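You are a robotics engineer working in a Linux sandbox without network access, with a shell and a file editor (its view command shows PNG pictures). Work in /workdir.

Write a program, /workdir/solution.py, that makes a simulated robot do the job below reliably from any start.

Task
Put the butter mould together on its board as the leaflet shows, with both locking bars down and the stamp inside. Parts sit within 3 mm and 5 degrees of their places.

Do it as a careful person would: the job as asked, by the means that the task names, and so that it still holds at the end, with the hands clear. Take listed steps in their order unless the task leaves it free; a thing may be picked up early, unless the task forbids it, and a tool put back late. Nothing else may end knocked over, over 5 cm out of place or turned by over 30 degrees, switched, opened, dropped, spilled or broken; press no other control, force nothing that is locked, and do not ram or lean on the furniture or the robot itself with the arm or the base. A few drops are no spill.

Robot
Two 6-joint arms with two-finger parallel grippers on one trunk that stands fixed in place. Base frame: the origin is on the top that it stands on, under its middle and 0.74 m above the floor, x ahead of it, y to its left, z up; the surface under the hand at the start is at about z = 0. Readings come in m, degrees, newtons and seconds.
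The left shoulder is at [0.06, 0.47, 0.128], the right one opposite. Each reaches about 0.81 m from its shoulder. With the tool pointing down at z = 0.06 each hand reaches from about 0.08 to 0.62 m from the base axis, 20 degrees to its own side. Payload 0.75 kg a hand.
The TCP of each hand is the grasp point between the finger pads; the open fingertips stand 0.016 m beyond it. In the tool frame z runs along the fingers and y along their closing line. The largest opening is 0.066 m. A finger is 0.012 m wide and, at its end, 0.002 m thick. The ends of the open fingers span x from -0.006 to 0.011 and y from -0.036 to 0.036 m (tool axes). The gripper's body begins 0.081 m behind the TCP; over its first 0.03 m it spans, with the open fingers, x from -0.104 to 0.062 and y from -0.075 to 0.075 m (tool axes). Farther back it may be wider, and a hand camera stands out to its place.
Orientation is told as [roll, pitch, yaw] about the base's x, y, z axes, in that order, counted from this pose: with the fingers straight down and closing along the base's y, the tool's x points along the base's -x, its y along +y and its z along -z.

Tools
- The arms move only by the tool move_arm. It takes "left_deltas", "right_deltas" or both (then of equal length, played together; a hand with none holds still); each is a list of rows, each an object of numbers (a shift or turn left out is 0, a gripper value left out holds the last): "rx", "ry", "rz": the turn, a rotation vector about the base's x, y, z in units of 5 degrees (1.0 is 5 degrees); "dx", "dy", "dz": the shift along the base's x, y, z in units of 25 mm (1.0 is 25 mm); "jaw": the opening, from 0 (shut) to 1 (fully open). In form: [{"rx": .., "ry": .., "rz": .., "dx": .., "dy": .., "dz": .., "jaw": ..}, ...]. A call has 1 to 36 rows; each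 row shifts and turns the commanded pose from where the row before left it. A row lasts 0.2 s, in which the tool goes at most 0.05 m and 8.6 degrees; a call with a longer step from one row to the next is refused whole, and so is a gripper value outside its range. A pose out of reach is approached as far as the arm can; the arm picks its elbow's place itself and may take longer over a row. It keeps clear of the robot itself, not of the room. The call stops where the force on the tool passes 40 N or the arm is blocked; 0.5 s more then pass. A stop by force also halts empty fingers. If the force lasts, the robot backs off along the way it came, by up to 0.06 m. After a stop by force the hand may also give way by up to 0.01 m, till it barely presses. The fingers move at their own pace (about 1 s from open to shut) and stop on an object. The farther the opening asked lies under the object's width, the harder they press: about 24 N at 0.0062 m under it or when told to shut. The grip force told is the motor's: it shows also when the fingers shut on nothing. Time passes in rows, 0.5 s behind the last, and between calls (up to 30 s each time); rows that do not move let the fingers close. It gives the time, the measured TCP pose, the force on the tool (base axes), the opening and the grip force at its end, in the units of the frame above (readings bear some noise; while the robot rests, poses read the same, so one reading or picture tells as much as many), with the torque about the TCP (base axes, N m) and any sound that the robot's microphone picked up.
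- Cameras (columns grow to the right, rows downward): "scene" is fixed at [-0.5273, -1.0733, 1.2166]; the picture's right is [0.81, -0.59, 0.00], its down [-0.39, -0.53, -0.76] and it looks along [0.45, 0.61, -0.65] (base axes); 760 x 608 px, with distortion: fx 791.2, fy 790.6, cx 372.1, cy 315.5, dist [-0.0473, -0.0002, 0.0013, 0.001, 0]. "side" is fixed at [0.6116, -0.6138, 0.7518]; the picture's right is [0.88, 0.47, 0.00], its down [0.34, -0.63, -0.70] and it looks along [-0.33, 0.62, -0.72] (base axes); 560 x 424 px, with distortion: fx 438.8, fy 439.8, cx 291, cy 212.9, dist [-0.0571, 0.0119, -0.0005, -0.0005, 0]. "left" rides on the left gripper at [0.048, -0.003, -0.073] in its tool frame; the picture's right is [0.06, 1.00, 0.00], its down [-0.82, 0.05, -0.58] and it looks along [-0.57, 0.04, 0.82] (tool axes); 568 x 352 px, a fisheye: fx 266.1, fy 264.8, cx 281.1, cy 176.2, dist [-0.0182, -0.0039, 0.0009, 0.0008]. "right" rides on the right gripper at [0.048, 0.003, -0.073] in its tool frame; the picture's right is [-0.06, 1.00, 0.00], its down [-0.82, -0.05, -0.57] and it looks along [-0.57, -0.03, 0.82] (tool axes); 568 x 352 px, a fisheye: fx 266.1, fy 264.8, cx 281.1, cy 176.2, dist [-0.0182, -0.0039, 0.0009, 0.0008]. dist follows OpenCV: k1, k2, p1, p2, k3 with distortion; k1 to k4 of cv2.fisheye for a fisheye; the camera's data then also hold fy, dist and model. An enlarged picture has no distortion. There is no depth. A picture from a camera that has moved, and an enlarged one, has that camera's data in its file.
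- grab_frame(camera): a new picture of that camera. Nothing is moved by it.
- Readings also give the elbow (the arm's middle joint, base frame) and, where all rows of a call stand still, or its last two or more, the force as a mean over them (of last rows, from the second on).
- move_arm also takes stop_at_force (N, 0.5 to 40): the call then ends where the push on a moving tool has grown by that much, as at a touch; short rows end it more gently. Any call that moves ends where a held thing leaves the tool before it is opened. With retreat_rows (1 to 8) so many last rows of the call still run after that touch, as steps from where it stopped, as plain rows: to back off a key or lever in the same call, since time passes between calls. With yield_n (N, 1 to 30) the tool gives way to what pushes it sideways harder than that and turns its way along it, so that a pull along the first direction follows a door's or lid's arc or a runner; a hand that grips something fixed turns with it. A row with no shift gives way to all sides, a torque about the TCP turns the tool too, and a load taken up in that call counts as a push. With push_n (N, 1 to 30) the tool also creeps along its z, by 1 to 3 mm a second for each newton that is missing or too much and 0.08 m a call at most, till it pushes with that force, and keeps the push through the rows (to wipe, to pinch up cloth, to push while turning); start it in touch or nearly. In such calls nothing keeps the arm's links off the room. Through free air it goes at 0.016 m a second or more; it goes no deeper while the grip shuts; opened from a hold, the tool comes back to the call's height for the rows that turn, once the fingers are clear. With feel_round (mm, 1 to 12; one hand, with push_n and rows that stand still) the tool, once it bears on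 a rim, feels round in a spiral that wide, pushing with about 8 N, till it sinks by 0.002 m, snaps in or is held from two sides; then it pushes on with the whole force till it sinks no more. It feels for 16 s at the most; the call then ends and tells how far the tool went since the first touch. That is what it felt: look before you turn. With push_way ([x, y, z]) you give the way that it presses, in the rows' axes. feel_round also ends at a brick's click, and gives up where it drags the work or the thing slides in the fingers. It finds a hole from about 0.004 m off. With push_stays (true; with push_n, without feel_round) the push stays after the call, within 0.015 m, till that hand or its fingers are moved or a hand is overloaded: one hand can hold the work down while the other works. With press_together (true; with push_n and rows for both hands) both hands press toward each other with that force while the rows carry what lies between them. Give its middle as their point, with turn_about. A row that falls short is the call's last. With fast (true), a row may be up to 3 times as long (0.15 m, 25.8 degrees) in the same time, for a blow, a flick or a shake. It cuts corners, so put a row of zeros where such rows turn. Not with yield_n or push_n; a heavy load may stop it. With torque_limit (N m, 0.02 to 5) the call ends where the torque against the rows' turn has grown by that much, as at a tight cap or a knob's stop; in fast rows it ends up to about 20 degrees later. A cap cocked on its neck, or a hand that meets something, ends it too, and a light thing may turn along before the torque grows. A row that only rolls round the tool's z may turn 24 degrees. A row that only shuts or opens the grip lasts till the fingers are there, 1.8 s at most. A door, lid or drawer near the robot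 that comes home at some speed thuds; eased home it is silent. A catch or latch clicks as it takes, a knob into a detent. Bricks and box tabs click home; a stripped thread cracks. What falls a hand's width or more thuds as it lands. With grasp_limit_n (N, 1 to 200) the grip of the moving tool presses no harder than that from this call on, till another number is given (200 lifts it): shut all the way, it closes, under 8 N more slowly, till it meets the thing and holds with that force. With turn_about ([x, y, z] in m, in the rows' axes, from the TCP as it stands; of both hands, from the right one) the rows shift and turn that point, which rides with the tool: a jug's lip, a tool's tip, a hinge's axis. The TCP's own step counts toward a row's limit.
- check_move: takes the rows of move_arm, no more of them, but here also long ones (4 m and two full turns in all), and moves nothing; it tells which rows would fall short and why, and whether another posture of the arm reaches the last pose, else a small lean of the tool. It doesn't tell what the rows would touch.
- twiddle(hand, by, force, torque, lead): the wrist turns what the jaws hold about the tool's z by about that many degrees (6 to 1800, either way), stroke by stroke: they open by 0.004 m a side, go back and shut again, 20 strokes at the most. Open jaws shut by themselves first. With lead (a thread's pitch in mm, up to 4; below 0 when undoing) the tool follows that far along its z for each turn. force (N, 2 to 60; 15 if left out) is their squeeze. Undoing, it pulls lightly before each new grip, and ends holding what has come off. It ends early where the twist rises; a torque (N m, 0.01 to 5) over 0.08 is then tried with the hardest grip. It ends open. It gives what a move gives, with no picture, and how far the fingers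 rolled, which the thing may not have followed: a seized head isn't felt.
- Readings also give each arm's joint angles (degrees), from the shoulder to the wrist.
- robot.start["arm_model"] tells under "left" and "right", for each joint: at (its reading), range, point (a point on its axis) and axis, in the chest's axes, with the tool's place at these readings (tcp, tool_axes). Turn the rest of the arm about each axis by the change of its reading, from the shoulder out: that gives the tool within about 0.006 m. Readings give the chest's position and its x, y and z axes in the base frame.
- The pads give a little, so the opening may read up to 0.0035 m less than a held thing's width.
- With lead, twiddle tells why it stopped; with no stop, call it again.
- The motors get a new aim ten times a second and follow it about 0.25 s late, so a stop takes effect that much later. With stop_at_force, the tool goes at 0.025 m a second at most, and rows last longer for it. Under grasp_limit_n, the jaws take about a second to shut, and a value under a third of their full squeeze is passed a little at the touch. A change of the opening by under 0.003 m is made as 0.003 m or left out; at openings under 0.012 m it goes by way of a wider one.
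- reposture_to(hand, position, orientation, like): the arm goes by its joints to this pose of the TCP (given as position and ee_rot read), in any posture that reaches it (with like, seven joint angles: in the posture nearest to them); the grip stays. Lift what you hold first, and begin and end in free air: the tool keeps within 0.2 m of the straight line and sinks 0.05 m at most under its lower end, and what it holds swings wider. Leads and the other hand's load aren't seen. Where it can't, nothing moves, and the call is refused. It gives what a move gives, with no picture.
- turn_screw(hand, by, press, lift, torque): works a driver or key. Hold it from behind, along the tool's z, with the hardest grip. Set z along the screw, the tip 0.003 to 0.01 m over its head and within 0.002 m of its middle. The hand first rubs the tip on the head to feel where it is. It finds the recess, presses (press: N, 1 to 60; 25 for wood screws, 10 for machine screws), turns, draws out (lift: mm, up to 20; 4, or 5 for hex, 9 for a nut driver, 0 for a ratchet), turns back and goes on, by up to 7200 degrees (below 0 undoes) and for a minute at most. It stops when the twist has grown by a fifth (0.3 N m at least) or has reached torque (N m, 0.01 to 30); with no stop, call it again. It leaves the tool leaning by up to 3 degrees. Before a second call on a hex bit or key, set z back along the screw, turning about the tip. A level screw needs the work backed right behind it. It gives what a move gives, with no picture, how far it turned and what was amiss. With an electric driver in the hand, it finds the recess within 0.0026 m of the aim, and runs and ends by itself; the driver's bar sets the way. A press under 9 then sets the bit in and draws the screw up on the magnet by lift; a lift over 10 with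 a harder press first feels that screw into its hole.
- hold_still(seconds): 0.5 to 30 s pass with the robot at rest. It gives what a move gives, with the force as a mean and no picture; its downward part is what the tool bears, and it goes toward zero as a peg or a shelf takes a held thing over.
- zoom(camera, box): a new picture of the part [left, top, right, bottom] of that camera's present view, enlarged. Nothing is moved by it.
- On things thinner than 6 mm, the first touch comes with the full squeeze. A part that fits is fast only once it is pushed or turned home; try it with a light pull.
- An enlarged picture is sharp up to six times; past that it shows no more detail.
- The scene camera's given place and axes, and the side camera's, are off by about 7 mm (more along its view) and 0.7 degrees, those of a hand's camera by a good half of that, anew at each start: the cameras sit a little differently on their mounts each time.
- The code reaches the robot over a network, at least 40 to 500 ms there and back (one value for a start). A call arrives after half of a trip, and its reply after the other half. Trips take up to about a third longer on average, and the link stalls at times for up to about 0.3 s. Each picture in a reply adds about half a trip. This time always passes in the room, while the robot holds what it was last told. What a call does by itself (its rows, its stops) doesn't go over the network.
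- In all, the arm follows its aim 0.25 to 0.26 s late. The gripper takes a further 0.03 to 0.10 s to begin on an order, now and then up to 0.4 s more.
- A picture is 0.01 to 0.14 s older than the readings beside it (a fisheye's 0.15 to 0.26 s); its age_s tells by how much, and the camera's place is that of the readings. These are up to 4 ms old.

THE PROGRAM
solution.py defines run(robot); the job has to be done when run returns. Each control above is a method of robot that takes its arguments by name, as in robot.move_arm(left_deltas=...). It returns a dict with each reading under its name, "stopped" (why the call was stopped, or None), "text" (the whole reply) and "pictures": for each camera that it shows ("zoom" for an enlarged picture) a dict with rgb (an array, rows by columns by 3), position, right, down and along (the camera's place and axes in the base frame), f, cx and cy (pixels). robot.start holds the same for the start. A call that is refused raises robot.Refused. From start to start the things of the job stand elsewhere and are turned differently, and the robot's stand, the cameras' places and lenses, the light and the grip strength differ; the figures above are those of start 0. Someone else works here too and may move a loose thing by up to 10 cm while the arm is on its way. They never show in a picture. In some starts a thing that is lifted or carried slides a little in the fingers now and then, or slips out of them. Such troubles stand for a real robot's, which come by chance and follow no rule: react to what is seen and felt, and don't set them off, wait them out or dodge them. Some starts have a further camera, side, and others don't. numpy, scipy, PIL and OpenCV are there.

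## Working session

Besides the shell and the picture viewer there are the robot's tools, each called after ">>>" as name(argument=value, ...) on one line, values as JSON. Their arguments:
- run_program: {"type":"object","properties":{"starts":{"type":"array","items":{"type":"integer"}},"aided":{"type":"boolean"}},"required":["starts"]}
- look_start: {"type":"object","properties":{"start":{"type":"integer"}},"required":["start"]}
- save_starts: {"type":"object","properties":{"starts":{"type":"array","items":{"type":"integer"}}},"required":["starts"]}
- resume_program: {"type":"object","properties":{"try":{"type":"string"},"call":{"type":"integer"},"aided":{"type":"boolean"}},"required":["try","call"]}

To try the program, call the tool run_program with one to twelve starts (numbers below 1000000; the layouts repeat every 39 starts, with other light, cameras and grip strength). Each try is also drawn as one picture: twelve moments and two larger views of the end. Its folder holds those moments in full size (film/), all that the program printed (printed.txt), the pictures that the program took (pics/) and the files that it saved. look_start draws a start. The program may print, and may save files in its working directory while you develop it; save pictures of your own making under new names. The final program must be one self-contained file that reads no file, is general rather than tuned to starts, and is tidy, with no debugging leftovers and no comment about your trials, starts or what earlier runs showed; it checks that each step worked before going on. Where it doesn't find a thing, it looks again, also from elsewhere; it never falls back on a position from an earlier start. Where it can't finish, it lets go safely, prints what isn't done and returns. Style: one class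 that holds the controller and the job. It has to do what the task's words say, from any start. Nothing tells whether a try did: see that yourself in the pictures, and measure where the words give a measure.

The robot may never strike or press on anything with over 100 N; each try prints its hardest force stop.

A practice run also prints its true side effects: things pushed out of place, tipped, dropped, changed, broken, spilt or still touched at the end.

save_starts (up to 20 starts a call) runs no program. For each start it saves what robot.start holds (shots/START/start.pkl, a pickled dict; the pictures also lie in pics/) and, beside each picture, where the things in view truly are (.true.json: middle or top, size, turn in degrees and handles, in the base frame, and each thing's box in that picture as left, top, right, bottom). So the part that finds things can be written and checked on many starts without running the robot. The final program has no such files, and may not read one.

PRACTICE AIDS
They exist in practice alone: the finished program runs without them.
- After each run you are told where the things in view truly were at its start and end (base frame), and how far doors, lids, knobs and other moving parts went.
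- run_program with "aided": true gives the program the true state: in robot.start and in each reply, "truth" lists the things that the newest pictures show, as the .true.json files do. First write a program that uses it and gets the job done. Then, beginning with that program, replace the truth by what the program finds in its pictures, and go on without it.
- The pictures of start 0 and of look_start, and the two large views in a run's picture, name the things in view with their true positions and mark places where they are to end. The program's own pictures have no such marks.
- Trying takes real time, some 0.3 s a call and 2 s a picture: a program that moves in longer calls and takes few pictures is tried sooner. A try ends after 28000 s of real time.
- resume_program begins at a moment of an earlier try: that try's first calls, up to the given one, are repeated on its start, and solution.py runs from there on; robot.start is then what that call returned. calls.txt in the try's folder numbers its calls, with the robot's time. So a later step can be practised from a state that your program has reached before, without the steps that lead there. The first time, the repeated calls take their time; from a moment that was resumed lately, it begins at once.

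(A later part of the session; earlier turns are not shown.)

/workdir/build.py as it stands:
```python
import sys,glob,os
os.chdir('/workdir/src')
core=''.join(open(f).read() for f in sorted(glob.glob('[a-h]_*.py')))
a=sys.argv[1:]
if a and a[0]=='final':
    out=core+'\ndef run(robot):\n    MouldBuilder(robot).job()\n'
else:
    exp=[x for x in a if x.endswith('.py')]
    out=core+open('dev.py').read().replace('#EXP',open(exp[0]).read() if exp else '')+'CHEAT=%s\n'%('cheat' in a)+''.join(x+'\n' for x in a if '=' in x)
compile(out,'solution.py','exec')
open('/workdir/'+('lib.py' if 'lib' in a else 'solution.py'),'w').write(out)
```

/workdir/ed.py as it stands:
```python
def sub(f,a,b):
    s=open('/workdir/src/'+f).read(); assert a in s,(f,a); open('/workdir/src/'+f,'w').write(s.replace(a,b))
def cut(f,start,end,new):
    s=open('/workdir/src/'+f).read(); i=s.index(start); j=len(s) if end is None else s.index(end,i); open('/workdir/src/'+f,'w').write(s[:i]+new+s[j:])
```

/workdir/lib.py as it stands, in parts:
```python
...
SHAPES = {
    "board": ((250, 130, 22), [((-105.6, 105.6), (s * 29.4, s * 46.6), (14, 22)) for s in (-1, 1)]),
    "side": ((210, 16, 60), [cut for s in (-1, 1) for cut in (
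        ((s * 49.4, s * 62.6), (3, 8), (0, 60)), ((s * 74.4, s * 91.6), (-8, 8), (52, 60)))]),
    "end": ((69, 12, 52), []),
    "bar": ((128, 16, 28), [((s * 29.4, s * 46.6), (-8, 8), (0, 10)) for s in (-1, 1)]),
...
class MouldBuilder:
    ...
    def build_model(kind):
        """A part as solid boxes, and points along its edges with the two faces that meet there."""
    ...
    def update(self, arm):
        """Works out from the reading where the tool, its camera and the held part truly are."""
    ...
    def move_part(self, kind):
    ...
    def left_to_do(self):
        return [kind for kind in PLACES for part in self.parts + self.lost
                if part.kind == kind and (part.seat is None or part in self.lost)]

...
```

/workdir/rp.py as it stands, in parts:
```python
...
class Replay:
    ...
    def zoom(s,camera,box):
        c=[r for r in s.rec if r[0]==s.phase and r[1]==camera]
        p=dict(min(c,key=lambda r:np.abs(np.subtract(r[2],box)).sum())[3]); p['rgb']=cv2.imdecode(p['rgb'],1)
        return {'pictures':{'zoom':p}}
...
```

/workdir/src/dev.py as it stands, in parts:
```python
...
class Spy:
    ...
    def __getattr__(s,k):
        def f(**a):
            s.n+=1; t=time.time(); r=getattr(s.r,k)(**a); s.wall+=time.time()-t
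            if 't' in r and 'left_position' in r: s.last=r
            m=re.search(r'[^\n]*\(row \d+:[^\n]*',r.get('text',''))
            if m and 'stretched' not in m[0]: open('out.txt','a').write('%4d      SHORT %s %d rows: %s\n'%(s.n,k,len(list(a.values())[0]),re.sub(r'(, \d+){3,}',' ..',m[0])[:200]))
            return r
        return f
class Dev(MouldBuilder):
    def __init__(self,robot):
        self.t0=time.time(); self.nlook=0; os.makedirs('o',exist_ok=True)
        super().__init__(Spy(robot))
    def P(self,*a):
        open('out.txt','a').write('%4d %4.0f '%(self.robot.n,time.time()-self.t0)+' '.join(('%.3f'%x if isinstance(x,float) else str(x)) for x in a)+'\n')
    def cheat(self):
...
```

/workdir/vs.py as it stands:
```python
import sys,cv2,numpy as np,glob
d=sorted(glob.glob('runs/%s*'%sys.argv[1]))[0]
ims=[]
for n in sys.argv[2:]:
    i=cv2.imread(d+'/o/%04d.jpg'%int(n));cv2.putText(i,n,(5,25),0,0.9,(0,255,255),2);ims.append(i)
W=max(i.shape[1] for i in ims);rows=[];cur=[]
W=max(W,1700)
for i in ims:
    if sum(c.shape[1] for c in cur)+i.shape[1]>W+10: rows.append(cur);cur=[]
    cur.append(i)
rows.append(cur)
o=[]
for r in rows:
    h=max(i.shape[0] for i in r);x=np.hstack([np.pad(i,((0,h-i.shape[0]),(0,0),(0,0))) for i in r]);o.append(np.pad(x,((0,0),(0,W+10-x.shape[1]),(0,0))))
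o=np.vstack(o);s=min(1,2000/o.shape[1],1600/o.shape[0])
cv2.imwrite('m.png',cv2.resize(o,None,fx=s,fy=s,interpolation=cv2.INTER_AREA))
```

```bash
cd /workdir && awk '$1>=418' runs/025_start117/out.txt | cut -c1-200
```

```text
 418  853 SCAN llssssrrxxxx lost [] bo(277,9,-81) st(503,360,173)
 418  854 PLAN stamp left lean 0>0 up [-0. -0.  1.] [ 0.  0. 73.] from [0.503 0.36 ] to [0.277 0.009 0.022] 
 421  858   look l 1 d [ -0.06  -0.01  -0.07 |  0.01   0.00  -0.02]  bo1.00 st0.95
 424  861   look l 1 d [ -0.13   0.19   0.14 |  0.08   0.03  -0.06]  bo1.00 st0.98
 429  868   look l 2 d [  0.18   0.04   0.10 | -0.07  -0.07   0.01] grip [ -0.09   0.08  -0.17 | -0.12  -0.06  -0.02] bo1.00 st*0.97
 434  881   look l 2 d [ -5.19   1.56  -0.88 |  0.28   0.32  -0.18] grip [  0.17  -0.54  -1.32 | -0.34  -0.13   1.67] en1.00 en0.83 si0.96 si0.97 ba0.98 bo1.00 ba0.80 st*0.88
 440  893   look l 4 d [ -0.46   0.03  -0.31 | -0.16  -0.09   0.18] grip [ -0.04   9.01   1.01 |  7.51   0.10  -0.93] en0.85 en0.77 si0.97 si0.99 ba1.00 bo1.00 ba0.95 st*0.63
 440  893    step stamp to 58 [-11.30   1.23  70.07 |  0.21  14.45  -1.00] load 0.0 
 441  895    step stamp to 58 [ -6.89  -0.36  67.00 |  0.36  12.05  -0.18] load 0.0 
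 442  897    step stamp to 58 [ -2.69  -1.26  60.33 |  0.05   9.44   0.03] load -0.8 
 443  898    step stamp to 58 [ -1.42  -0.40  58.07 | -0.12   7.72  -0.14] load 0.0 
 443  898    step stamp to 53 [ -1.42  -0.40  58.07 | -0.12   7.72  -0.14] load 0.0 
 444  900    step stamp to 53 [ -1.39  -0.29  56.98 | -0.13   7.42  -0.04] load 1.1 
 445  901    step stamp to 53 [ -1.87   0.94  56.79 |  0.07   7.51  -0.03] load 0.8 
 446  903    step stamp to 53 [ -1.78   1.46  55.74 |  0.35   7.09  -0.21] load 5.1 
 447  904   look l 1 d [ -0.05  -0.10   0.45 |  0.03   0.05  -0.01] grip [  0.00   0.00   0.00 |  0.00   0.00   0.00] en0.95 en0.95 si0.92 si0.77 ba1.00 bo1.00 ba0.94 st*0.36
 448  907    step stamp to 53 [ -1.54   1.21  56.49 |  0.61   7.16  -0.09] load 5.7 stuck 1
 449  909    step stamp to 53 [ -1.60   0.55  56.91 |  0.81   7.25  -0.09] load 4.7 stuck 2
 450  911    step stamp to 53 [ -1.53   0.34  56.91 |  0.81   7.25  -0.09] load 4.3 stuck 3
 451  914    step stamp to 53 [ -1.86   0.05  56.52 |  0.71   7.25  -0.10] load 7.2 stuck 4
 452  915   look l 1 d [  0.00  -0.05  -0.15 | -0.01   0.02  -0.00] grip [  0.00   0.00   0.00 |  0.00   0.00   0.00] en0.95 en0.95 si0.92 si0.72 ba1.00 bo1.00 ba0.94 st*0.33
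 453  918    step stamp to 53 [ -0.98  -2.24  55.76 |  0.12   7.05  -0.16] load 0.8 stuck 5
 454  920    step stamp to 53 [ -1.04  -2.05  55.67 |  0.02   7.05  -0.16] load 3.3 
 455  921   look l 1 d [  0.02   0.02  -0.04 |  0.02   0.01   0.00] grip [  0.00   0.00   0.00 |  0.00   0.00   0.00] en1.00 en0.95 si0.83 si0.80 ba1.00 bo1.00 ba0.94 st*0.37
 456  923    step stamp to 53 [ -2.27   0.25  54.66 | -0.10   7.15  -0.11] load 3.9 stuck 1
 457  926    step stamp to 53 [ -2.61   1.03  54.58 |  0.00   7.25  -0.10] load 6.5 stuck 2
 458  928    step stamp to 53 [ -2.44   1.08  54.75 |  0.30   7.25   0.00] load 6.3 stuck 3
 459  930    step stamp to 53 [ -2.35   1.06  54.75 |  0.30   7.25   0.00] load 4.9 stuck 4
 460  931   look l 1 d [  0.04   0.03   0.13 | -0.00  -0.02   0.00] grip [  0.44  -0.52  -1.71 |  1.19  -0.37  -0.38] en0.95 en0.90 si0.92 si0.70 ba1.00 bo1.00 ba0.96 st*0.52
 461  934    step stamp to 53 [ -2.05   1.40  52.96 |  0.91   7.55   0.10] load 6.8 stuck 5
 462  936    step stamp to 53 [ -1.17   0.28  53.24 |  1.31   7.55   0.11] load 6.0 stuck 6
 463  938    step stamp to 53 [ -0.21  -0.26  53.16 |  1.20   7.25   0.11] load 6.4 stuck 7
 464  940    step stamp to 53 [  1.35  -0.19  52.60 |  1.00   6.94  -0.10] load 3.3 stuck 8
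 465  941   look l 1 d [ -0.05  -0.00   0.02 |  0.02   0.03  -0.00] grip [ -0.01   0.14  -0.06 |  0.09   0.03  -0.10] en1.00 en1.00 si0.67 si0.87 ba1.00 bo1.00 ba0.94 st*0.52
 466  944    step stamp to 53 [ -0.12   0.00  51.67 |  0.54   6.90  -0.38] load 3.5 stuck 9
 467  947    step stamp to 53 [ -2.74   0.69  50.70 |  1.22   6.77  -0.63] load 5.7 stuck 10
 468  949    step stamp to 53 [ -2.76   0.27  51.13 |  1.62   6.97  -0.32] load 4.6 stuck 11
 468  949 WORK stamp False calls 28
 476  964   look l 4 d [  0.51  -1.03   0.13 |  0.07  -0.14  -0.05] grip [  0.06 -30.21   7.54 |-25.30   0.38   0.94] en0.96 en0.92 si1.00 si0.99 ba1.00 bo1.00 ba0.82 st*0.54
 476  964    step stamp to 58 [ 28.53   4.09  72.01 | -1.01 -18.34   0.08] load 0.0 
 477  967    step stamp to 58 [ 25.38   1.89  63.42 | -0.92 -16.01   0.02] load 0.0 
 478  968    step stamp to 58 [ 19.54  -1.52  62.54 | -0.17 -13.22  -0.43] load -0.3 
 479  970    step stamp to 58 [ 15.43  -0.60  61.83 | -0.24 -10.79  -0.36] load 0.1 
 480  971    step stamp to 58 [ 12.11  -1.94  59.58 | -0.25  -8.57  -0.44] load 0.5 
 481  972    step stamp to 58 [  8.46  -0.58  59.04 |  0.01  -5.54  -0.26] load 0.2 
 482  974    step stamp to 58 [  4.32  -0.07  57.47 | -0.09  -3.21  -0.38] load -1.4 
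 483  976    step stamp to 58 [  1.66   0.26  59.06 | -0.07  -0.69  -0.52] load 0.7 
 484  977    step stamp to 58 [ -0.63  -0.12  58.26 | -0.06   1.64  -0.57] load -0.4 
 484  977    step stamp to 53 [ -0.63  -0.12  58.26 | -0.06   1.64  -0.57] load -0.4 
 485  979    step stamp to 53 [ -0.73   1.15  57.43 |  0.10   4.47  -0.55] load -0.3 
 486  980    step stamp to 53 [ -1.25  -0.22  54.94 |  0.19   6.20  -0.34] load -1.4 
 487  982    step stamp to 53 [ -1.42  -0.82  52.33 |  0.13   6.80  -0.45] load 0.0 
 487  982    step stamp to 50.500 [ -1.42  -0.82  52.33 |  0.13   6.80  -0.45] load 0.0 
 488  984    step stamp to 50.500 [ -0.47  -0.95  50.94 |  0.23   6.81  -0.09] load -0.4 
 489  986    step stamp to 50.500 [  0.46  -0.78  51.55 |  0.23   6.81  -0.09] load -1.6 
 490  987    step stamp to 50.500 [  0.47   0.28  51.87 |  0.42   6.91  -0.16] load -1.3 
 491  989    step stamp to 50.500 [  0.58   0.36  51.77 |  0.42   6.91  -0.06] load 0.4 
 492  991    step stamp to 50.500 [  0.60   0.45  51.67 |  0.42   6.91  -0.06] load -0.8 
 493  994    step stamp to 50.500 [  0.60   0.46  51.57 |  0.42   6.91  -0.06] load 0.1 
 494  997    step stamp to 50.500 [  2.01   0.19  49.89 |  0.15   6.92  -0.06] load -1.5 
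 495  998    step stamp to 50.500 [  2.01   0.19  49.79 |  0.15   6.92  -0.06] load -1.1 
 496 1000    step stamp to 50.500 [  2.04   0.18  49.65 |  0.15   6.82  -0.06] load -1.6 
 496 1000    step stamp to 45 [  2.04   0.18  49.65 |  0.15   6.82  -0.06] load -1.6 
 497 1001    step stamp to 45 [  2.34   0.69  47.92 |  0.22   6.41   0.00] load -0.8 
 498 1003    step stamp to 45 [  1.49   1.05  46.61 |  0.31   6.41  -0.04] load 0.3 
 499 1006    step stamp to 45 [  1.28   0.98  46.31 |  0.31   6.41  -0.05] load 3.2 
 500 1007   look l 1 d [  0.58   0.26  -1.04 | -0.18   0.08   0.00] grip [  0.00   0.00   0.00 |  0.00   0.00   0.00] en1.00 en1.00 si0.75 si1.00 ba1.00 bo1.00 ba0.93 st*0.47
 501 1010    step stamp to 45 [  1.49   0.52  43.62 |  0.81   6.19  -0.91] load 1.9 stuck 1
 501 1010    step stamp to 36 [  1.49   0.52  43.62 |  0.81   6.19  -0.91] load 1.9 
 502 1013    step stamp to 36 [  4.43   0.87  42.50 |  0.77   3.57  -0.96] load 3.2 
 503 1014   look l 1 d [ -0.03  -0.03  -0.41 |  0.01  -0.02   0.00] grip [ -1.14   0.65  -0.10 |  0.40   0.97  -1.32] en1.00 en0.96 si0.85 si1.00 ba0.87 bo0.97 ba0.82 st*0.62
 504 1017    step stamp to 36 [  7.09   0.44  43.09 | -0.43   1.61  -1.29] load 3.6 stuck 1
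 505 1019    step stamp to 36 [  7.93   0.22  42.95 | -0.45   0.20  -0.76] load 5.6 stuck 2
 506 1022    step stamp to 36 [  7.03   0.35  43.22 | -0.55   0.00  -0.62] load 5.5 stuck 3
 507 1025    step stamp to 36 [  3.55   0.46  43.82 | -0.65   0.00  -0.27] load 6.5 stuck 4
 508 1026   look l 1 d [ -0.50   0.09  -0.30 |  0.07  -0.02  -0.02] grip [  0.18  -0.47   0.20 | -0.16  -0.40  -1.79] en0.48 en0.56 si0.33 si0.24 ba0.85 bo0.97 ba0.79 st*0.63
 509 1030    step stamp to 36 [ -4.30   2.06  43.32 |  0.33   0.02  -0.34] load 5.0 stuck 5
 510 1033    step stamp to 36 [ -4.13   1.34  43.44 |  0.82   0.24  -0.21] load 5.3 stuck 6
 511 1036    step stamp to 36 [ -3.47  -1.16  41.98 |  0.64   0.34  -0.08] load 3.5 stuck 7
 512 1039    step stamp to 36 [ -2.65  -0.98  41.19 |  0.65   0.34   0.11] load 1.6 stuck 8
 513 1042    step stamp to 36 [  1.39  -1.07  37.89 |  0.01   0.13   0.40] load 3.2 
 514 1043   look l 1 d [ -0.40  -0.34  -1.42 | -0.20   0.14  -0.02] grip [  0.00   0.00   0.00 |  0.00   0.00   0.00] en0.32 en0.28 si0.33 si0.18 ba0.71 bo0.00 ba0.40 st*0.46
 515 1047    step stamp to 36 [  2.37  -0.95  36.14 | -0.02  -0.28   0.51] load 3.6 stuck 1
 516 1049    step stamp to 36 [  2.02  -0.48  36.34 | -0.31  -0.29   0.51] load 5.2 stuck 2
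 517 1052    step stamp to 36 [  1.26  -0.52  36.14 | -0.43  -0.30   0.14] load 4.4 stuck 3
 518 1055    step stamp to 36 [  0.61   0.26  36.44 | -0.53  -0.30   0.18] load 4.4 stuck 4
 519 1056   look l 1 d [  0.01   0.15  -0.74 | -0.01   0.01   0.03] grip [ -0.32   0.31  -0.75 |  0.38   0.04   1.99] en0.28 en0.24 si0.19 si0.47 ba0.64 bo0.00 ba0.35 st*0.51
 520 1060    step stamp to 36 [ -0.99  -0.82  34.87 | -0.94   0.15   1.32] load 6.1 stuck 5
 521 1063    step stamp to 36 [ -1.37   0.75  34.22 | -0.58   0.04   0.80] load 5.3 stuck 6
 522 1065    step stamp to 36 [ -0.48   1.02  33.40 | -0.59  -0.06   0.50] load 5.4 stuck 7
 523 1068    step stamp to 36 [ -0.14   1.42  32.38 | -0.41  -0.06   0.23] load 6.9 stuck 8
 524 1069   look l 1 d [ -0.00   0.28  -0.38 |  0.03   0.01   0.04] grip [  0.17   0.91  -0.20 |  0.88  -0.09  -0.33] en0.24 en0.36 si0.33 si0.32 ba0.66 bo0.00 ba0.26 st*0.66
 525 1073    step stamp to 36 [ -0.67   0.93  31.57 | -0.36   0.60  -0.46] load 2.1 stuck 9
 525 1073    step stamp to 0 [ -0.67   0.93  31.57 | -0.36   0.60  -0.46] load 2.1 
 526 1076    step stamp to 0 [  2.29   1.56  28.61 | -0.27   0.20  -0.70] load 9.2 
 527 1077   look l 1 d [ -0.01   0.10  -0.58 | -0.03   0.03   0.03] grip [  0.00   0.00   0.00 |  0.00   0.00   0.00] en0.16 en0.33 si0.31 si0.19 ba0.59 bo0.00 ba0.18 st*0.47
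 528 1080    step stamp to 0 [  3.23   1.39  27.47 |  0.04  -0.14   0.05] load 5.1 stuck 1
 529 1083    step stamp to 0 [  3.01   1.49  27.46 |  0.24  -0.14   0.09] load 2.1 stuck 2
 530 1086    step stamp to 0 [  3.10   2.42  25.93 |  0.71  -0.15  -0.26] load 7.4 
 531 1087   look l 1 d [ -0.04   0.05  -0.26 | -0.01   0.01   0.03] grip [  0.00   0.00   0.00 |  0.00   0.00   0.00] en0.12 en0.32 si0.27 si0.13 ba0.68 bo0.00 ba0.22 st*0.49
 532 1091    step stamp to 0 [  3.11   2.56  24.85 |  0.90  -0.27  -0.36] load 6.6 stuck 1
 533 1093    step stamp to 0 [-10.60  -2.53  21.36 |  0.76  -0.09   0.33] load 4.5 stuck 2
 534 1096    step stamp to 0 [ -8.90  -2.57  19.78 |  0.30  -0.18   0.66] load 3.1 stuck 3
 535 1098    step stamp to 0 [ -7.97  -2.63  18.42 | -0.17  -0.07   0.89] load 3.2 stuck 4
 536 1100   look l 1 d [  0.00   0.00   0.00 |  0.00   0.00   0.00] grip [  0.00   0.00   0.00 |  0.00   0.00   0.00] en0.22 en0.15 si0.20 si0.27 ba0.22 bo0.00 ba0.18 st*0.29
 537 1103    step stamp to 0 [ -7.10  -1.15  17.37 | -0.45   0.13   0.49] load 2.9 stuck 5
 538 1106    step stamp to 0 [ -3.51   0.34  10.45 | -0.25   0.03   0.18] load 3.8 
 539 1107   look l 1 d [  0.00   0.00   0.00 |  0.00   0.00   0.00] grip [  0.00   0.00   0.00 |  0.00   0.00   0.00] en0.18 en0.24 si0.30 si0.29 ba0.93 bo0.00 ba0.19 st*0.33
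 540 1111    step stamp to 0 [ -2.71  -0.47   8.35 | -0.14   0.13   0.96] load -1.0 stuck 1
 541 1114    step stamp to 0 [ -2.39  -0.43   7.95 | -0.15   0.12   0.76] load 1.7 
 542 1117    step stamp to 0 [  0.27  -0.38   2.95 | -0.16   0.11   0.21] load 2.9 
 543 1120    step stamp to 0 [  1.51  -0.24   0.95 | -0.16   0.11  -0.00] load 2.3 
 544 1122    step stamp to 0 [  1.66   0.07  -0.06 | -0.07   0.11  -0.14] load 3.0 
 544 1122 WORK stamp True calls 68
 547 1128   look l 2 d [  0.16  -0.22  -0.54 | -0.14  -0.07  -0.01] grip [  0.00   0.00   0.00 |  0.00   0.00   0.00] en0.26 en0.18 si0.13 si0.26 ba0.54 bo0.00 ba0.16 st*0.42
 547 1128 RELEASE [  1.29  -1.87  -1.70 |  0.15  -0.19  -0.39] [-2.1  2.   3.7] board [276.8  10.6]
 552 1137   look l 2 d [  0.00   0.00   0.00 |  0.00   0.00   0.00]  en0.12 en0.44 si0.02 si0.23 ba0.27 bo0.00 ba0.17 st0.25
 552 1137 FORGET stamp [0.277 0.011 0.022]
 552 1137 SAY Looking again: the stamp is not where it was.
 555 1141 FORGET board [ 0.277  0.01  -0.   ]
 565 1164 SCAN llssssrrxxxx lost ['stamp'] bo(303,17,-77)
 579 1192 SCAN ssssllrrxxxx lost [] bo(303,17,-77)
 579 1193 SAY The mould is put together.
 579 1193 END sim 751.500 robot wall 1060.922
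```

```bash
cd /workdir && ls runs/025_start117/o | tail -30 | tr '\n' ' '; python3 vs.py 025_start117 440 547 552 2>&1 | tail -1
```

```text
0440.jpg 0447.jpg 0452.jpg 0455.jpg 0460.jpg 0465.jpg 0476.jpg 0500.jpg 0503.jpg 0508.jpg 0514.jpg 0519.jpg 0524.jpg 0527.jpg 0531.jpg 0536.jpg 0539.jpg 0547.jpg 0552.jpg 0565.jpg 0579.jpg state_121.pkl state_13.pkl state_182.pkl state_256.pkl state_300.pkl state_336.pkl state_393.pkl state_418.pkl state_59.pkl 
```

```bash
cd /workdir && python3 vs.py 025_start117 434 440 476 2>&1 | tail -1
```

```text
(no output)
```

View /workdir/m.png

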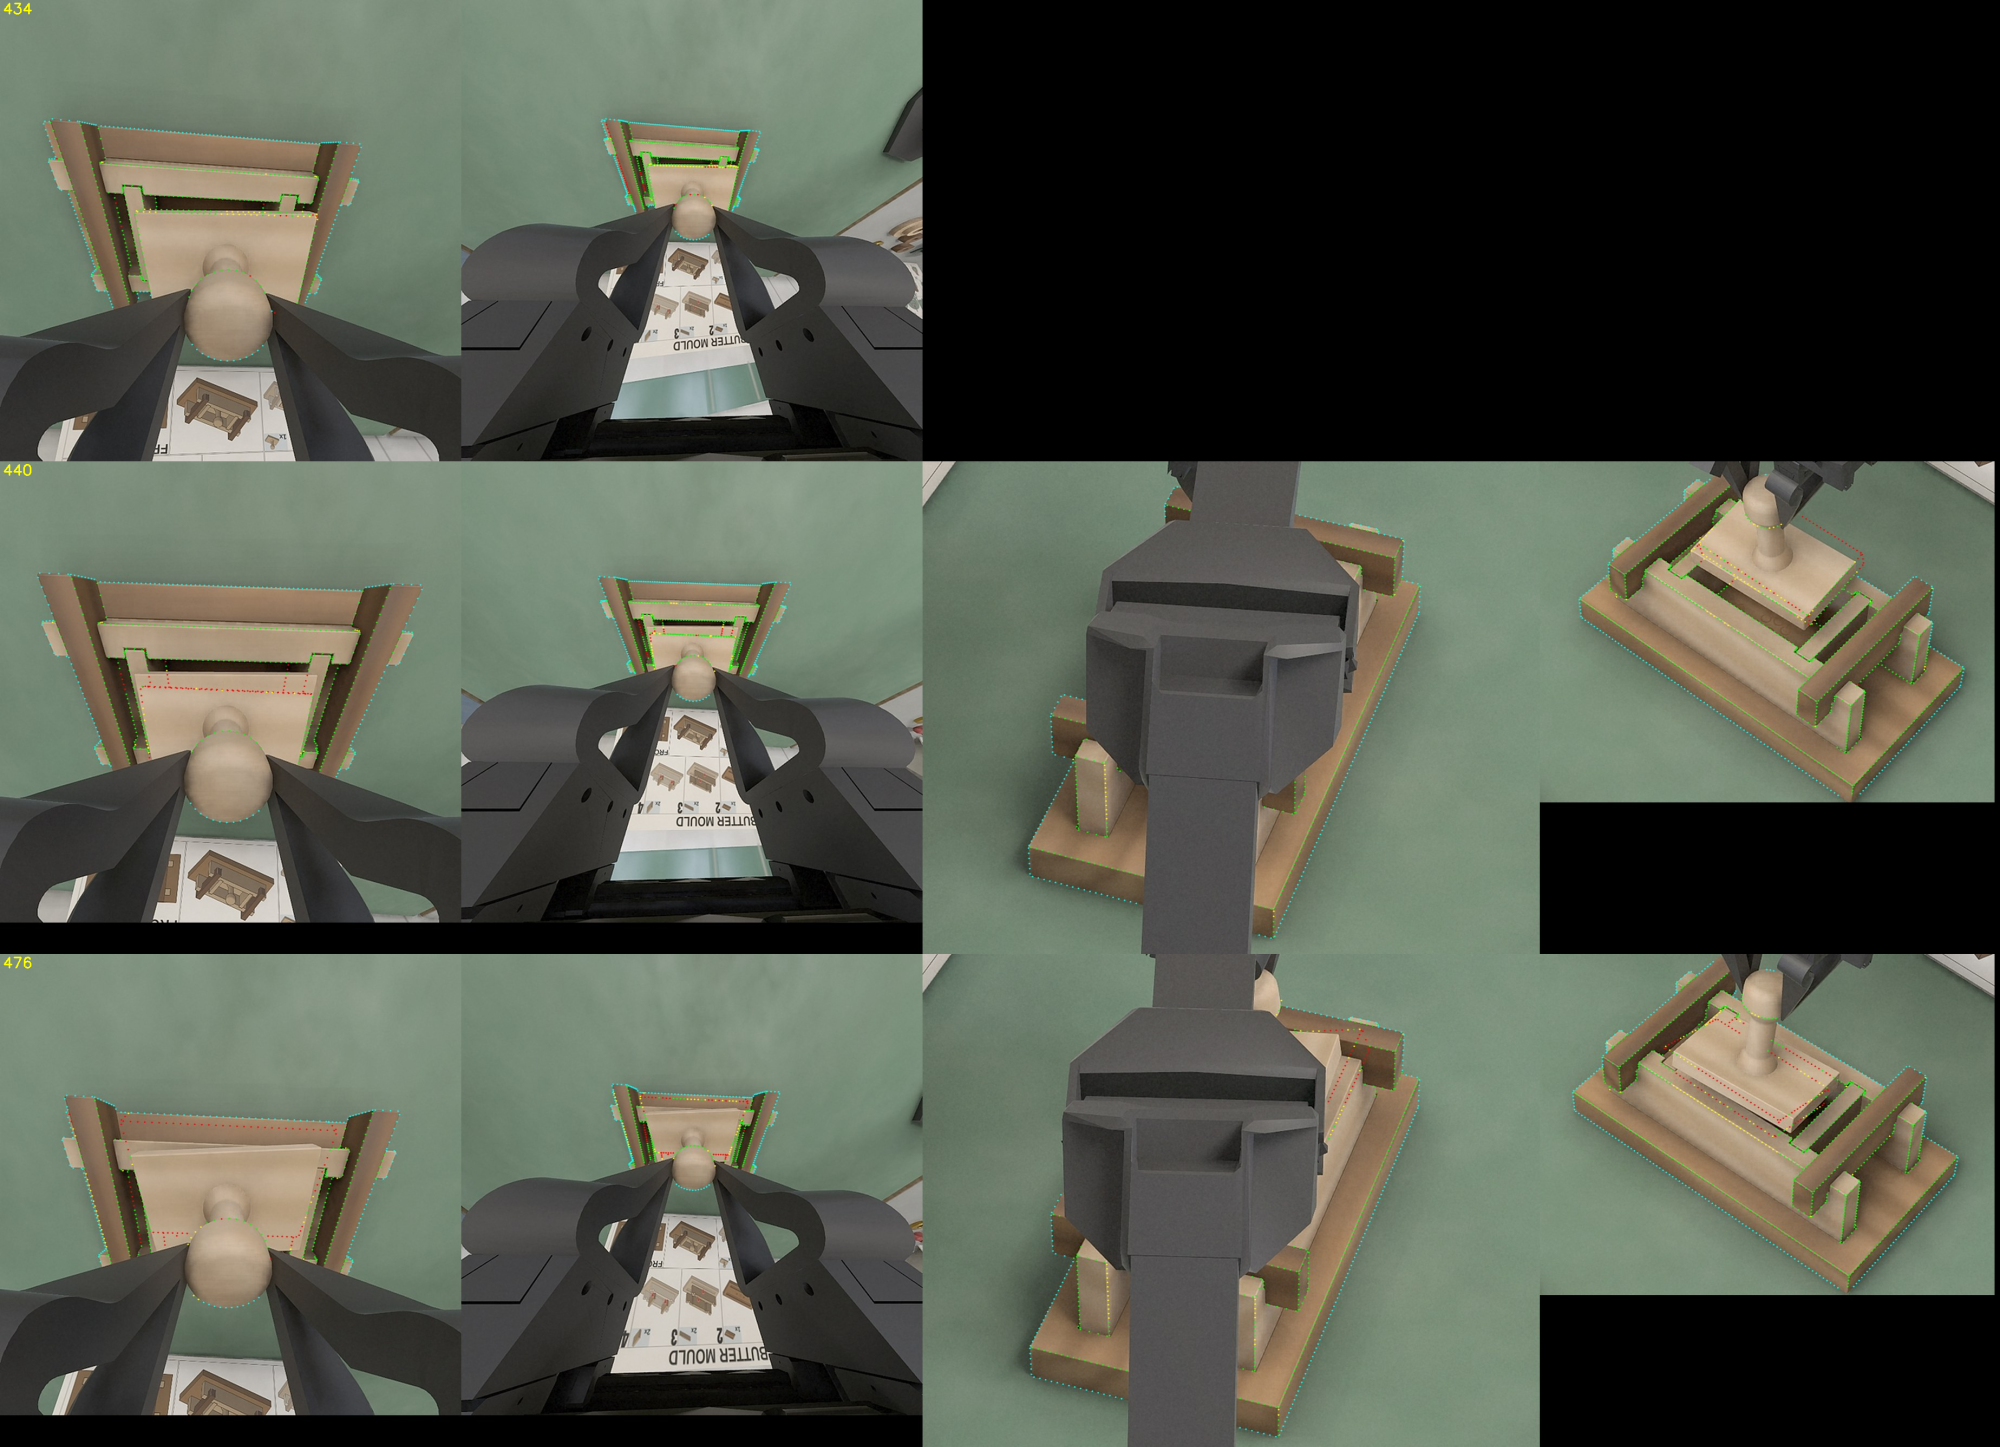

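```bash
cd /workdir && cat rp.py | head -40; ls runs/025_start117/pics | sed -n '1,6p'; ls runs/025_start117/pics | wc -l; sed -n '432,442p' runs/025_start117/calls.txt | cut -c1-220; du -sh runs; df -h . | tail -1
```

```text
from lib import *
import sys
class Replay:
    class Refused(Exception): pass
    def __init__(s,n):
        s.start=pickle.load(open(f'/workdir/shots/{n}/start.pkl','rb')); s.rec,s.reads=pickle.load(open(f'/workdir/runs/012_start{n}/survey.pkl','rb')); s.phase=0
    def zoom(s,camera,box):
        c=[r for r in s.rec if r[0]==s.phase and r[1]==camera]
        p=dict(min(c,key=lambda r:np.abs(np.subtract(r[2],box)).sum())[3]); p['rgb']=cv2.imdecode(p['rgb'],1)
        return {'pictures':{'zoom':p}}
ALL=[0,2,3,4,5,6,7,8,9,10,11,34]
def nearest(part,truth):
    q=min(truth,key=lambda q:np.linalg.norm(q.T[:2,3]-part.T[:2,3])+(q.kind!=part.kind)*.03)
    return q,np.linalg.norm(q.T[:2,3]-part.T[:2,3])/MM,((yaw_of(part.T)-yaw_of(q.T))/DEG+90)%180-90
000_left.json
000_left.png
000_right.json
000_right.png
000_scene.json
000_scene.png
384
432 583.6 s move_arm
433 583.8 s zoom
434 584.2 s zoom
435 586.4 s move_arm
436 587.8 s move_arm
437 588.0 s zoom
438 588.4 s zoom
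439 590.8 s zoom
440 591.1 s zoom
441 593.1 s move_arm
442 594.4 s move_arm
5.1G	runs
/dev/vda        252G  6.7G   75G   9% /
```

```bash
cd /workdir && ls runs/025_start117/pics | tail -4; grep -c zoom runs/025_start117/calls.txt; ls runs/025_start117/pics/*zoom*.png | wc -l; ls runs/025_start117/pics | sed -n '9,14p'; cat runs/025_start117/pics/$(ls runs/025_start117/pics | grep json | tail -1)
```

```text
628_zoom.json
628_zoom.png
629_zoom.json
629_zoom.png
188
188
001_zoom.json
001_zoom.png
002_zoom.json
002_zoom.png
003_zoom.json
003_zoom.png
{"position": [-0.1904, -0.4726, 0.8525], "right": [0.7539, -0.657, 0.0], "down": [-0.4954, -0.5685, -0.6568], "along": [0.4315, 0.4952, -0.7541], "f": 820.3, "cx": 415.0, "cy": 274.7, "age_s": 0.075}
```

```bash
cd /workdir && python3 - <<'EOF'
from ed import *
sub('dev.py',"""            if 't' in r and 'left_position' in r: s.last=r
""","""            if 't' in r and 'left_position' in r: s.last=r
            if __name__!='lib':
                with open('o/rec.pkl','ab') as file: pickle.dump((s.n,k,a,{**r,'pictures':{c:{x:y for x,y in p.items() if x!='rgb'} for c,p in r.get('pictures',{}).items()}}),file)
""")
sub('dev.py',"""        super().__init__(Spy(robot))
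""","""        super().__init__(Spy(robot))
        if __name__!='lib': pickle.dump(robot.start,open('o/start.pkl','wb'))
""")
EOF
cat > rp2.py <<'EOF'
"""Offline replay of a recorded run: d=load(run,N) gives the controller as it was at PLAN after call N."""
from lib import *
import glob,lib
class Stop(BaseException): pass
class Replay:
    class Refused(Exception): pass
    def __init__(s,run,n,until):
        s.rec={}; f=open(run+'/o/rec.pkl','rb'); s.n=n; s.until=until; s.start={}
        try:
            while 1: r=pickle.load(f); s.rec[r[0]]=r
        except EOFError: pass
        zs=[k for k in s.rec if s.rec[k][1]=='zoom']; files=sorted(glob.glob(run+'/pics/*zoom.png'),key=lambda p:int(os.path.basename(p).split('_')[0]))
        s.png=dict(zip(zs[::-1],files[::-1]))
    def __getattr__(s,k):
        def f(**a):
            s.n+=1
            if s.n>s.until: raise Stop('until')
            n,kk,aa,r=s.rec[s.n]
            if kk!=k: raise Stop('diverged at %d: %s vs %s'%(n,k,kk))
            if k=='zoom': r['pictures']['zoom']['rgb']=cv2.imread(s.png[n])[:,:,::-1].copy()
            return r
        return f
def load(run,n,until=10**9,state=None):
    run=sorted(glob.glob('/workdir/runs/%s*'%run))[0]; os.makedirs('/tmp/rp/o',exist_ok=True); os.chdir('/tmp/rp'); open('out.txt','w')
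    r=Replay(run,n,until)
    if n==0:
        r.start=pickle.load(open(run+'/o/start.pkl','rb')); return Dev(r)
    d=Dev.__new__(Dev); vars(d).update(pickle.load(open(state or run+'/o/state_%d.pkl'%n,'rb')))
    d.robot=Spy(r); d.robot.n=n; d.t0=time.time(); d.models={k:d.build_model(k) for k in SHAPES}
    return d
def go(d):
    try: d.move_part(d.left_to_do()[0])
    except Stop as e: print('stop',e)
    except LookupError as e: print('LookupError',e)
    print(open('out.txt').read())
EOF
python3 build.py "SETBACKS=14" "RESUME=('025_start117',418)"; python3 build.py lib
```

```text
(no output)
```

>>> resume_program(try="025_start117", call=418)

```text
start 117: the program ran to its end; ended at 558 s after 0 calls; force stops 0; side effects: none; picture: runs/026_start117/film.png
truly, at the start (base frame, m): mould board middle [0.281, 0.003, 0.011], turned -81.0 degrees; grooved mould side middle [0.234, 0.324, 0.03], turned 56.0 degrees; mould end middle [0.151, -0.191, 0.026], turned -87.0 degrees; notched locking bar middle [0.222, -0.381, 0.014], turned 51.0 degrees; grooved mould side middle [0.34, 0.3, 0.03], turned 87.0 degrees; mould end middle [0.284, -0.203, 0.026], turned -119.0 degrees; notched locking bar middle [0.402, -0.209, 0.014], turned -163.0 degrees; butter stamp middle [0.501, 0.357, 0.042], turned 171.0 degrees; mould leaflet middle [0.602, 0.041, 0.133], turned -85.0 degrees
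truly, at the end (base frame, m): mould board middle [0.277, 0.006, 0.011], turned -81.0 degrees; grooved mould side middle [0.239, 0.001, 0.044], turned -81.0 degrees; mould end middle [0.286, -0.049, 0.048], turned -81.0 degrees; notched locking bar middle [0.289, -0.076, 0.07], turned 98.0 degrees; grooved mould side middle [0.315, 0.012, 0.044], turned 99.0 degrees; mould end middle [0.269, 0.062, 0.048], turned 98.0 degrees; notched locking bar middle [0.264, 0.089, 0.07], turned -81.0 degrees; butter stamp middle [0.503, 0.357, 0.042], turned 173.0 degrees; mould leaflet middle [0.602, 0.041, 0.133], turned -85.0 degrees
ssemble
    self.move_part(self.left_to_do()[0])
    ~~~~~~~~~~~~~~^^^^^^^^^^^^^^^^^^^^^^
  File "solution.py", line 1300, in move_part
    part, arm, hold, goal, seat = self.plan(kind)
                                  ~~~~~~~~~^^^^^^
  File "solution.py", line 1429, in plan
    pickle.dump({k:v for k,v in vars(self).items() if k not in ('robot','t0','models')},open('o/state_%d.pkl'%self.robot.n,'wb'))
    ~~~~~~~~~~~^^^^^^^^^^^^^^^^^^^^^^^^^^^^^^^^^^^^^^^^^^^^^^^^^^^^^^^^^^^^^^^^^^^^^^^^^^^^^^^^^^^^^^^^^^^^^^^^^^^^^^^^^^^^^^^^^^
AttributeError: Can't get local object 'run.<locals>.<lambda>'
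```

```bash
cd /workdir && python3 - <<'EOF'
from ed import *
sub('dev.py',"if k not in ('robot','t0','models')}","if k not in ('robot','t0','models') and not callable(v)}")
EOF
python3 build.py "SETBACKS=14" "RESUME=('025_start117',418)"; python3 build.py lib
```

```text
(no output)
```

>>> resume_program(try="025_start117", call=418)

```text
start 117: the program ran to its end; ended at 689 s after 105 calls; force stops 0; side effects: none; picture: runs/027_start117/film.png
truly, at the start (base frame, m): mould board middle [0.281, 0.003, 0.011], turned -81.0 degrees; grooved mould side middle [0.234, 0.324, 0.03], turned 56.0 degrees; mould end middle [0.151, -0.191, 0.026], turned -87.0 degrees; notched locking bar middle [0.222, -0.381, 0.014], turned 51.0 degrees; grooved mould side middle [0.34, 0.3, 0.03], turned 87.0 degrees; mould end middle [0.284, -0.203, 0.026], turned -119.0 degrees; notched locking bar middle [0.402, -0.209, 0.014], turned -163.0 degrees; butter stamp middle [0.501, 0.357, 0.042], turned 171.0 degrees; mould leaflet middle [0.602, 0.041, 0.133], turned -85.0 degrees
truly, at the end (base frame, m): mould board middle [0.277, 0.006, 0.011], turned -81.0 degrees; grooved mould side middle [0.239, 0.001, 0.044], turned -81.0 degrees; mould end middle [0.286, -0.049, 0.048], turned -82.0 degrees; notched locking bar middle [0.29, -0.076, 0.07], turned 98.0 degrees; grooved mould side middle [0.315, 0.012, 0.044], turned 99.0 degrees; mould end middle [0.269, 0.062, 0.048], turned 98.0 degrees; notched locking bar middle [0.265, 0.089, 0.07], turned -82.0 degrees; butter stamp middle [0.276, 0.008, 0.064], turned -82.0 degrees
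Looking again: the stamp slipped out of the fingers.
Looking again: the stamp slipped out of the fingers.
The mould is put together.
```

```bash
cd /workdir && grep -v "step" runs/027_start117/out.txt | cut -c1-200
```

```text
 418    0 PLAN stamp left lean 0>0 up [-0. -0.  1.] [ 0.  0. 73.] from [0.503 0.36 ] to [0.277 0.009 0.022] 
 421    3   look l 1 d [ -0.11  -0.08  -0.24 | -0.02   0.04  -0.02]  bo1.00 st0.96
 424    7   look l 1 d [ -0.05   0.21   0.30 |  0.07   0.00  -0.04]  bo1.00 st0.98
 429   15   look l 2 d [  0.21   0.09   0.09 | -0.04  -0.07   0.03] grip [  1.20   0.17   0.22 | -0.10  -0.09   0.04] bo1.00 st*0.97
 431   24 FORGET stamp [0.22  0.151 0.131]
 431   24   STOPPED the stamp slipped out of the fingers stopped in row 33 (left hand): the held thing left the tool; the commanded pose is now the measured one
 431   24 SAY Looking again: the stamp slipped out of the fingers.
 443   47 SCAN ssssllrrxxxx lost [] bo(277,8,-81) st(177,227,104)
 443   47 PLAN stamp left lean 0>0 up [ 0. -0.  1.] [ 0.  0. 73.] from [0.177 0.227] to [0.277 0.008 0.022] 
 446   53   look l 1 d [  0.47   0.07  -0.33 |  0.15   0.13  -0.03]  en0.92 si0.94 ba0.97 bo1.00 st0.93
 448   55   look l 1 d [ -0.25  -0.07  -0.14 | -0.03  -0.08  -0.03]  si1.00 ba0.50 bo1.00 st0.97
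 451   60 FORGET stamp [0.177 0.228 0.039]
 451   60   STOPPED the stamp slipped out of the fingers stopped in row 6 (left hand): the held thing left the tool; the commanded pose is now the measured one
 451   60 SAY Looking again: the stamp slipped out of the fingers.
 465   89 SCAN llssssrrxxxx lost [] bo(277,9,-81) st(176,232,104)
 465   89 PLAN stamp left lean 0>0 up [-0. -0.  1.] [ 0.  0. 73.] from [0.176 0.232] to [0.277 0.009 0.022] 
 468   94   look l 1 d [  0.12   0.15  -0.11 | -0.01   0.06   0.01]  en1.00 si0.93 ba0.97 bo1.00 st0.93
 470   96   look l 1 d [ -0.05  -0.11   0.11 |  0.02  -0.09  -0.01]  si1.00 ba0.33 bo1.00 st0.98
 475  105   look l 2 d [ -0.17   0.16   0.45 |  0.09   0.08  -0.01] grip [ -1.48   0.20   0.21 |  0.10  -0.01   0.06] si1.00 ba0.97 bo1.00 st*0.97 en0.67
 479  112   look l 2 d [ -1.30  -1.29   0.06 | -0.22  -0.08  -0.08] grip [  0.01   0.06  -0.05 |  0.07  -0.01  -0.02] en0.87 en1.00 si1.00 si0.99 ba0.99 bo1.00 ba0.71 st*0.95
 487  124   look l 4 d [ -0.19  -0.04   0.22 | -0.05  -0.07   0.02] grip [  0.12   0.02   0.12 | -0.03  -0.09   0.03] en0.96 en0.94 si0.97 si0.99 ba1.00 bo1.00 ba0.96 st*0.95
 512  167 WORK stamp True calls 25
 515  172   look l 2 d [ -0.08  -0.43  -0.01 |  0.05   0.13  -0.02] grip [  0.24  -2.80  -0.34 |  0.77   0.03  -0.03] en1.00 en1.00 si1.00 si1.00 ba0.92 bo1.00 ba0.98 st*0.61
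 515  172 RELEASE [ -0.10  -2.18  -0.62 |  0.73   0.23  -0.21] [ 0.  -0.5 10.7] board [277.3   8.4]
 520  180   look l 2 d [  0.04   0.04   0.20 |  0.08  -0.03  -0.01]  en1.00 en0.97 si1.00 si1.00 ba1.00 bo1.00 ba0.93 st0.93
 520  181 SAY The mould is put together.
 523  186 END sim 688.700 robot wall 170.001
```

```bash
cd /workdir && cat > stat1.py <<'EOF'
import glob,re,sys,collections,numpy as np
pre=collections.defaultdict(list); first=collections.defaultdict(list); fin=collections.defaultdict(list); mid=collections.defaultdict(list)
for d in sum([sorted(glob.glob('runs/%s_*'%r)) for r in sys.argv[1:]],[]):
    L=open(d+'/out.txt').read().split('\n')
    for i,l in enumerate(L[:-1]):
        m=re.search(r'look . (\d).* (\w\w)\*(\d\.\d\d)',l)
        if not m: continue
        g=np.array(re.search(r'grip \[(.*?)\]',l)[1].replace('|',' ').replace('-',' -').split(),float)
        bo=re.search(r'bo(\d\.\d\d)',l); bo=float(bo[1]) if bo else -1
        rec=(float(m[3]),d[5:],int(l[:4]),round(np.abs(g[:3]).max(),1),round(np.abs(g[3:]).max(),1),bo)
        if int(m[1])>2 and 'step' in L[i+1]: pre[m[2]].append(rec)
        elif int(m[1])==1 and 'step' in L[i+1]: mid[m[2]].append(rec)
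        elif 'RELEASE' in L[i+1]: fin[m[2]].append(rec)
        elif int(m[1])==2: first[m[2]].append(rec)
for name,D in (('pre',pre),('other',first),('mid',mid),('fin',fin)):
    for k,v in D.items():
        v.sort(); print(name,k,len(v),'median',v[len(v)//2][0],*v[:4])
EOF
python3 stat1.py 019 021 024 025
```

```text
pre si 66 median 0.97 (0.64, '021_start104', 34, np.float64(4.7), np.float64(0.4), 0.85) (0.81, '025_start119', 82, np.float64(0.8), np.float64(0.5), 0.92) (0.84, '019_start25', 34, np.float64(0.4), np.float64(0.6), 0.99) (0.85, '025_start123', 35, np.float64(0.4), np.float64(0.7), 1.0)
pre en 65 median 0.96 (0.54, '025_start127', 134, np.float64(2.7), np.float64(1.4), 1.0) (0.73, '025_start126', 183, np.float64(2.8), np.float64(2.0), 1.0) (0.82, '025_start127', 250, np.float64(1.2), np.float64(0.8), 1.0) (0.86, '019_start44', 230, np.float64(0.2), np.float64(0.8), 1.0)
pre ba 62 median 0.97 (0.66, '021_start46', 364, np.float64(0.9), np.float64(0.6), 0.78) (0.74, '021_start46', 305, np.float64(0.6), np.float64(0.4), 0.76) (0.79, '019_start44', 374, np.float64(0.6), np.float64(0.1), 1.0) (0.81, '025_start123', 436, np.float64(0.3), np.float64(0.3), 0.98)
pre st 32 median 0.92 (0.53, '021_start104', 385, np.float64(0.2), np.float64(0.2), 0.99) (0.54, '025_start117', 476, np.float64(30.2), np.float64(25.3), 1.0) (0.63, '025_start117', 440, np.float64(9.0), np.float64(7.5), 1.0) (0.74, '021_start108', 322, np.float64(0.6), np.float64(0.4), 0.84)
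other si 135 median 0.96 (0.7, '025_start119', 77, np.float64(0.2), np.float64(0.1), 0.93) (0.74, '019_start73', 29, np.float64(0.0), np.float64(0.0), 1.0) (0.75, '019_start73', 25, np.float64(0.9), np.float64(0.3), 0.93) (0.81, '021_start101', 34, np.float64(5.1), np.float64(5.6), 0.97)
other en 150 median 0.96 (0.59, '025_start127', 126, np.float64(4.4), np.float64(1.2), 1.0) (0.7, '025_start123', 276, np.float64(1.2), np.float64(0.2), 0.99) (0.73, '019_start44', 225, np.float64(3.5), np.float64(0.6), 1.0) (0.76, '019_start46', 121, np.float64(2.2), np.float64(0.2), 0.7)
other ba 147 median 0.98 (0.59, '025_start123', 430, np.float64(0.2), np.float64(0.4), 1.0) (0.59, '025_start127', 451, np.float64(0.7), np.float64(1.1), 1.0) (0.65, '019_start44', 365, np.float64(0.1), np.float64(0.2), 1.0) (0.67, '025_start127', 298, np.float64(0.2), np.float64(0.5), 1.0)
other st 63 median 0.96 (0.02, '019_start44', 410, np.float64(0.0), np.float64(0.0), 0.99) (0.71, '025_start128', 403, np.float64(2.7), np.float64(2.2), 1.0) (0.73, '021_start111', 444, np.float64(31.7), np.float64(20.6), 0.96) (0.75, '019_start14', 361, np.float64(20.2), np.float64(21.7), 1.0)
mid si 21 median 0.96 (0.69, '021_start107', 94, np.float64(9.1), np.float64(0.9), 1.0) (0.73, '021_start107', 110, np.float64(1.7), np.float64(2.3), 1.0) (0.76, '021_start107', 100, np.float64(1.2), np.float64(1.2), 1.0) (0.91, '025_start117', 108, np.float64(0.5), np.float64(1.0), 1.0)
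mid ba 20 median 0.88 (0.72, '021_start46', 339, np.float64(9.2), np.float64(1.6), 0.9) (0.76, '021_start102', 272, np.float64(2.2), np.float64(1.7), 0.94) (0.76, '021_start102', 282, np.float64(0.0), np.float64(0.2), 0.75) (0.77, '021_start102', 277, np.float64(0.1), np.float64(0.2), 0.92)
mid en 26 median 0.98 (0.57, '025_start127', 142, np.float64(0.2), np.float64(0.9), 1.0) (0.63, '021_start100', 135, np.float64(0.9), np.float64(0.9), 1.0) (0.86, '021_start46', 256, np.float64(1.6), np.float64(0.8), 0.95) (0.88, '025_start117', 230, np.float64(0.7), np.float64(0.9), 1.0)
mid st 17 median 0.49 (0.29, '025_start117', 536, np.float64(0.0), np.float64(0.0), 0.0) (0.33, '025_start117', 452, np.float64(0.0), np.float64(0.0), 1.0) (0.33, '025_start117', 539, np.float64(0.0), np.float64(0.0), 0.0) (0.36, '025_start117', 447, np.float64(0.0), np.float64(0.0), 1.0)
fin si 66 median 0.97 (0.83, '025_start119', 104, np.float64(0.9), np.float64(0.2), 0.95) (0.88, '019_start73', 54, np.float64(0.2), np.float64(0.2), 0.99) (0.88, '025_start119', 56, np.float64(1.9), np.float64(0.6), 0.97) (0.89, '019_start46', 98, np.float64(0.2), np.float64(0.4), 0.88)
fin en 65 median 0.98 (0.57, '021_start100', 157, np.float64(0.9), np.float64(0.8), 0.98) (0.92, '025_start118', 162, np.float64(0.2), np.float64(0.2), 0.98) (0.93, '021_start101', 185, np.float64(0.4), np.float64(0.2), 1.0) (0.94, '019_start25', 271, np.float64(0.2), np.float64(0.2), 0.97)
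fin ba 60 median 0.96 (0.81, '019_start44', 393, np.float64(0.6), np.float64(0.6), 1.0) (0.87, '025_start127', 327, np.float64(0.2), np.float64(1.1), 0.99) (0.88, '021_start110', 291, np.float64(0.1), np.float64(0.2), 1.0) (0.88, '025_start119', 334, np.float64(0.5), np.float64(0.4), 0.96)
fin st 28 median 0.9 (0.42, '025_start117', 547, np.float64(0.0), np.float64(0.0), 0.0) (0.48, '019_start25', 416, np.float64(0.0), np.float64(0.0), 1.0) (0.56, '025_start127', 538, np.float64(1.4), np.float64(0.5), 1.0) (0.61, '021_start109', 443, np.float64(0.4), np.float64(1.9), 1.0)
```

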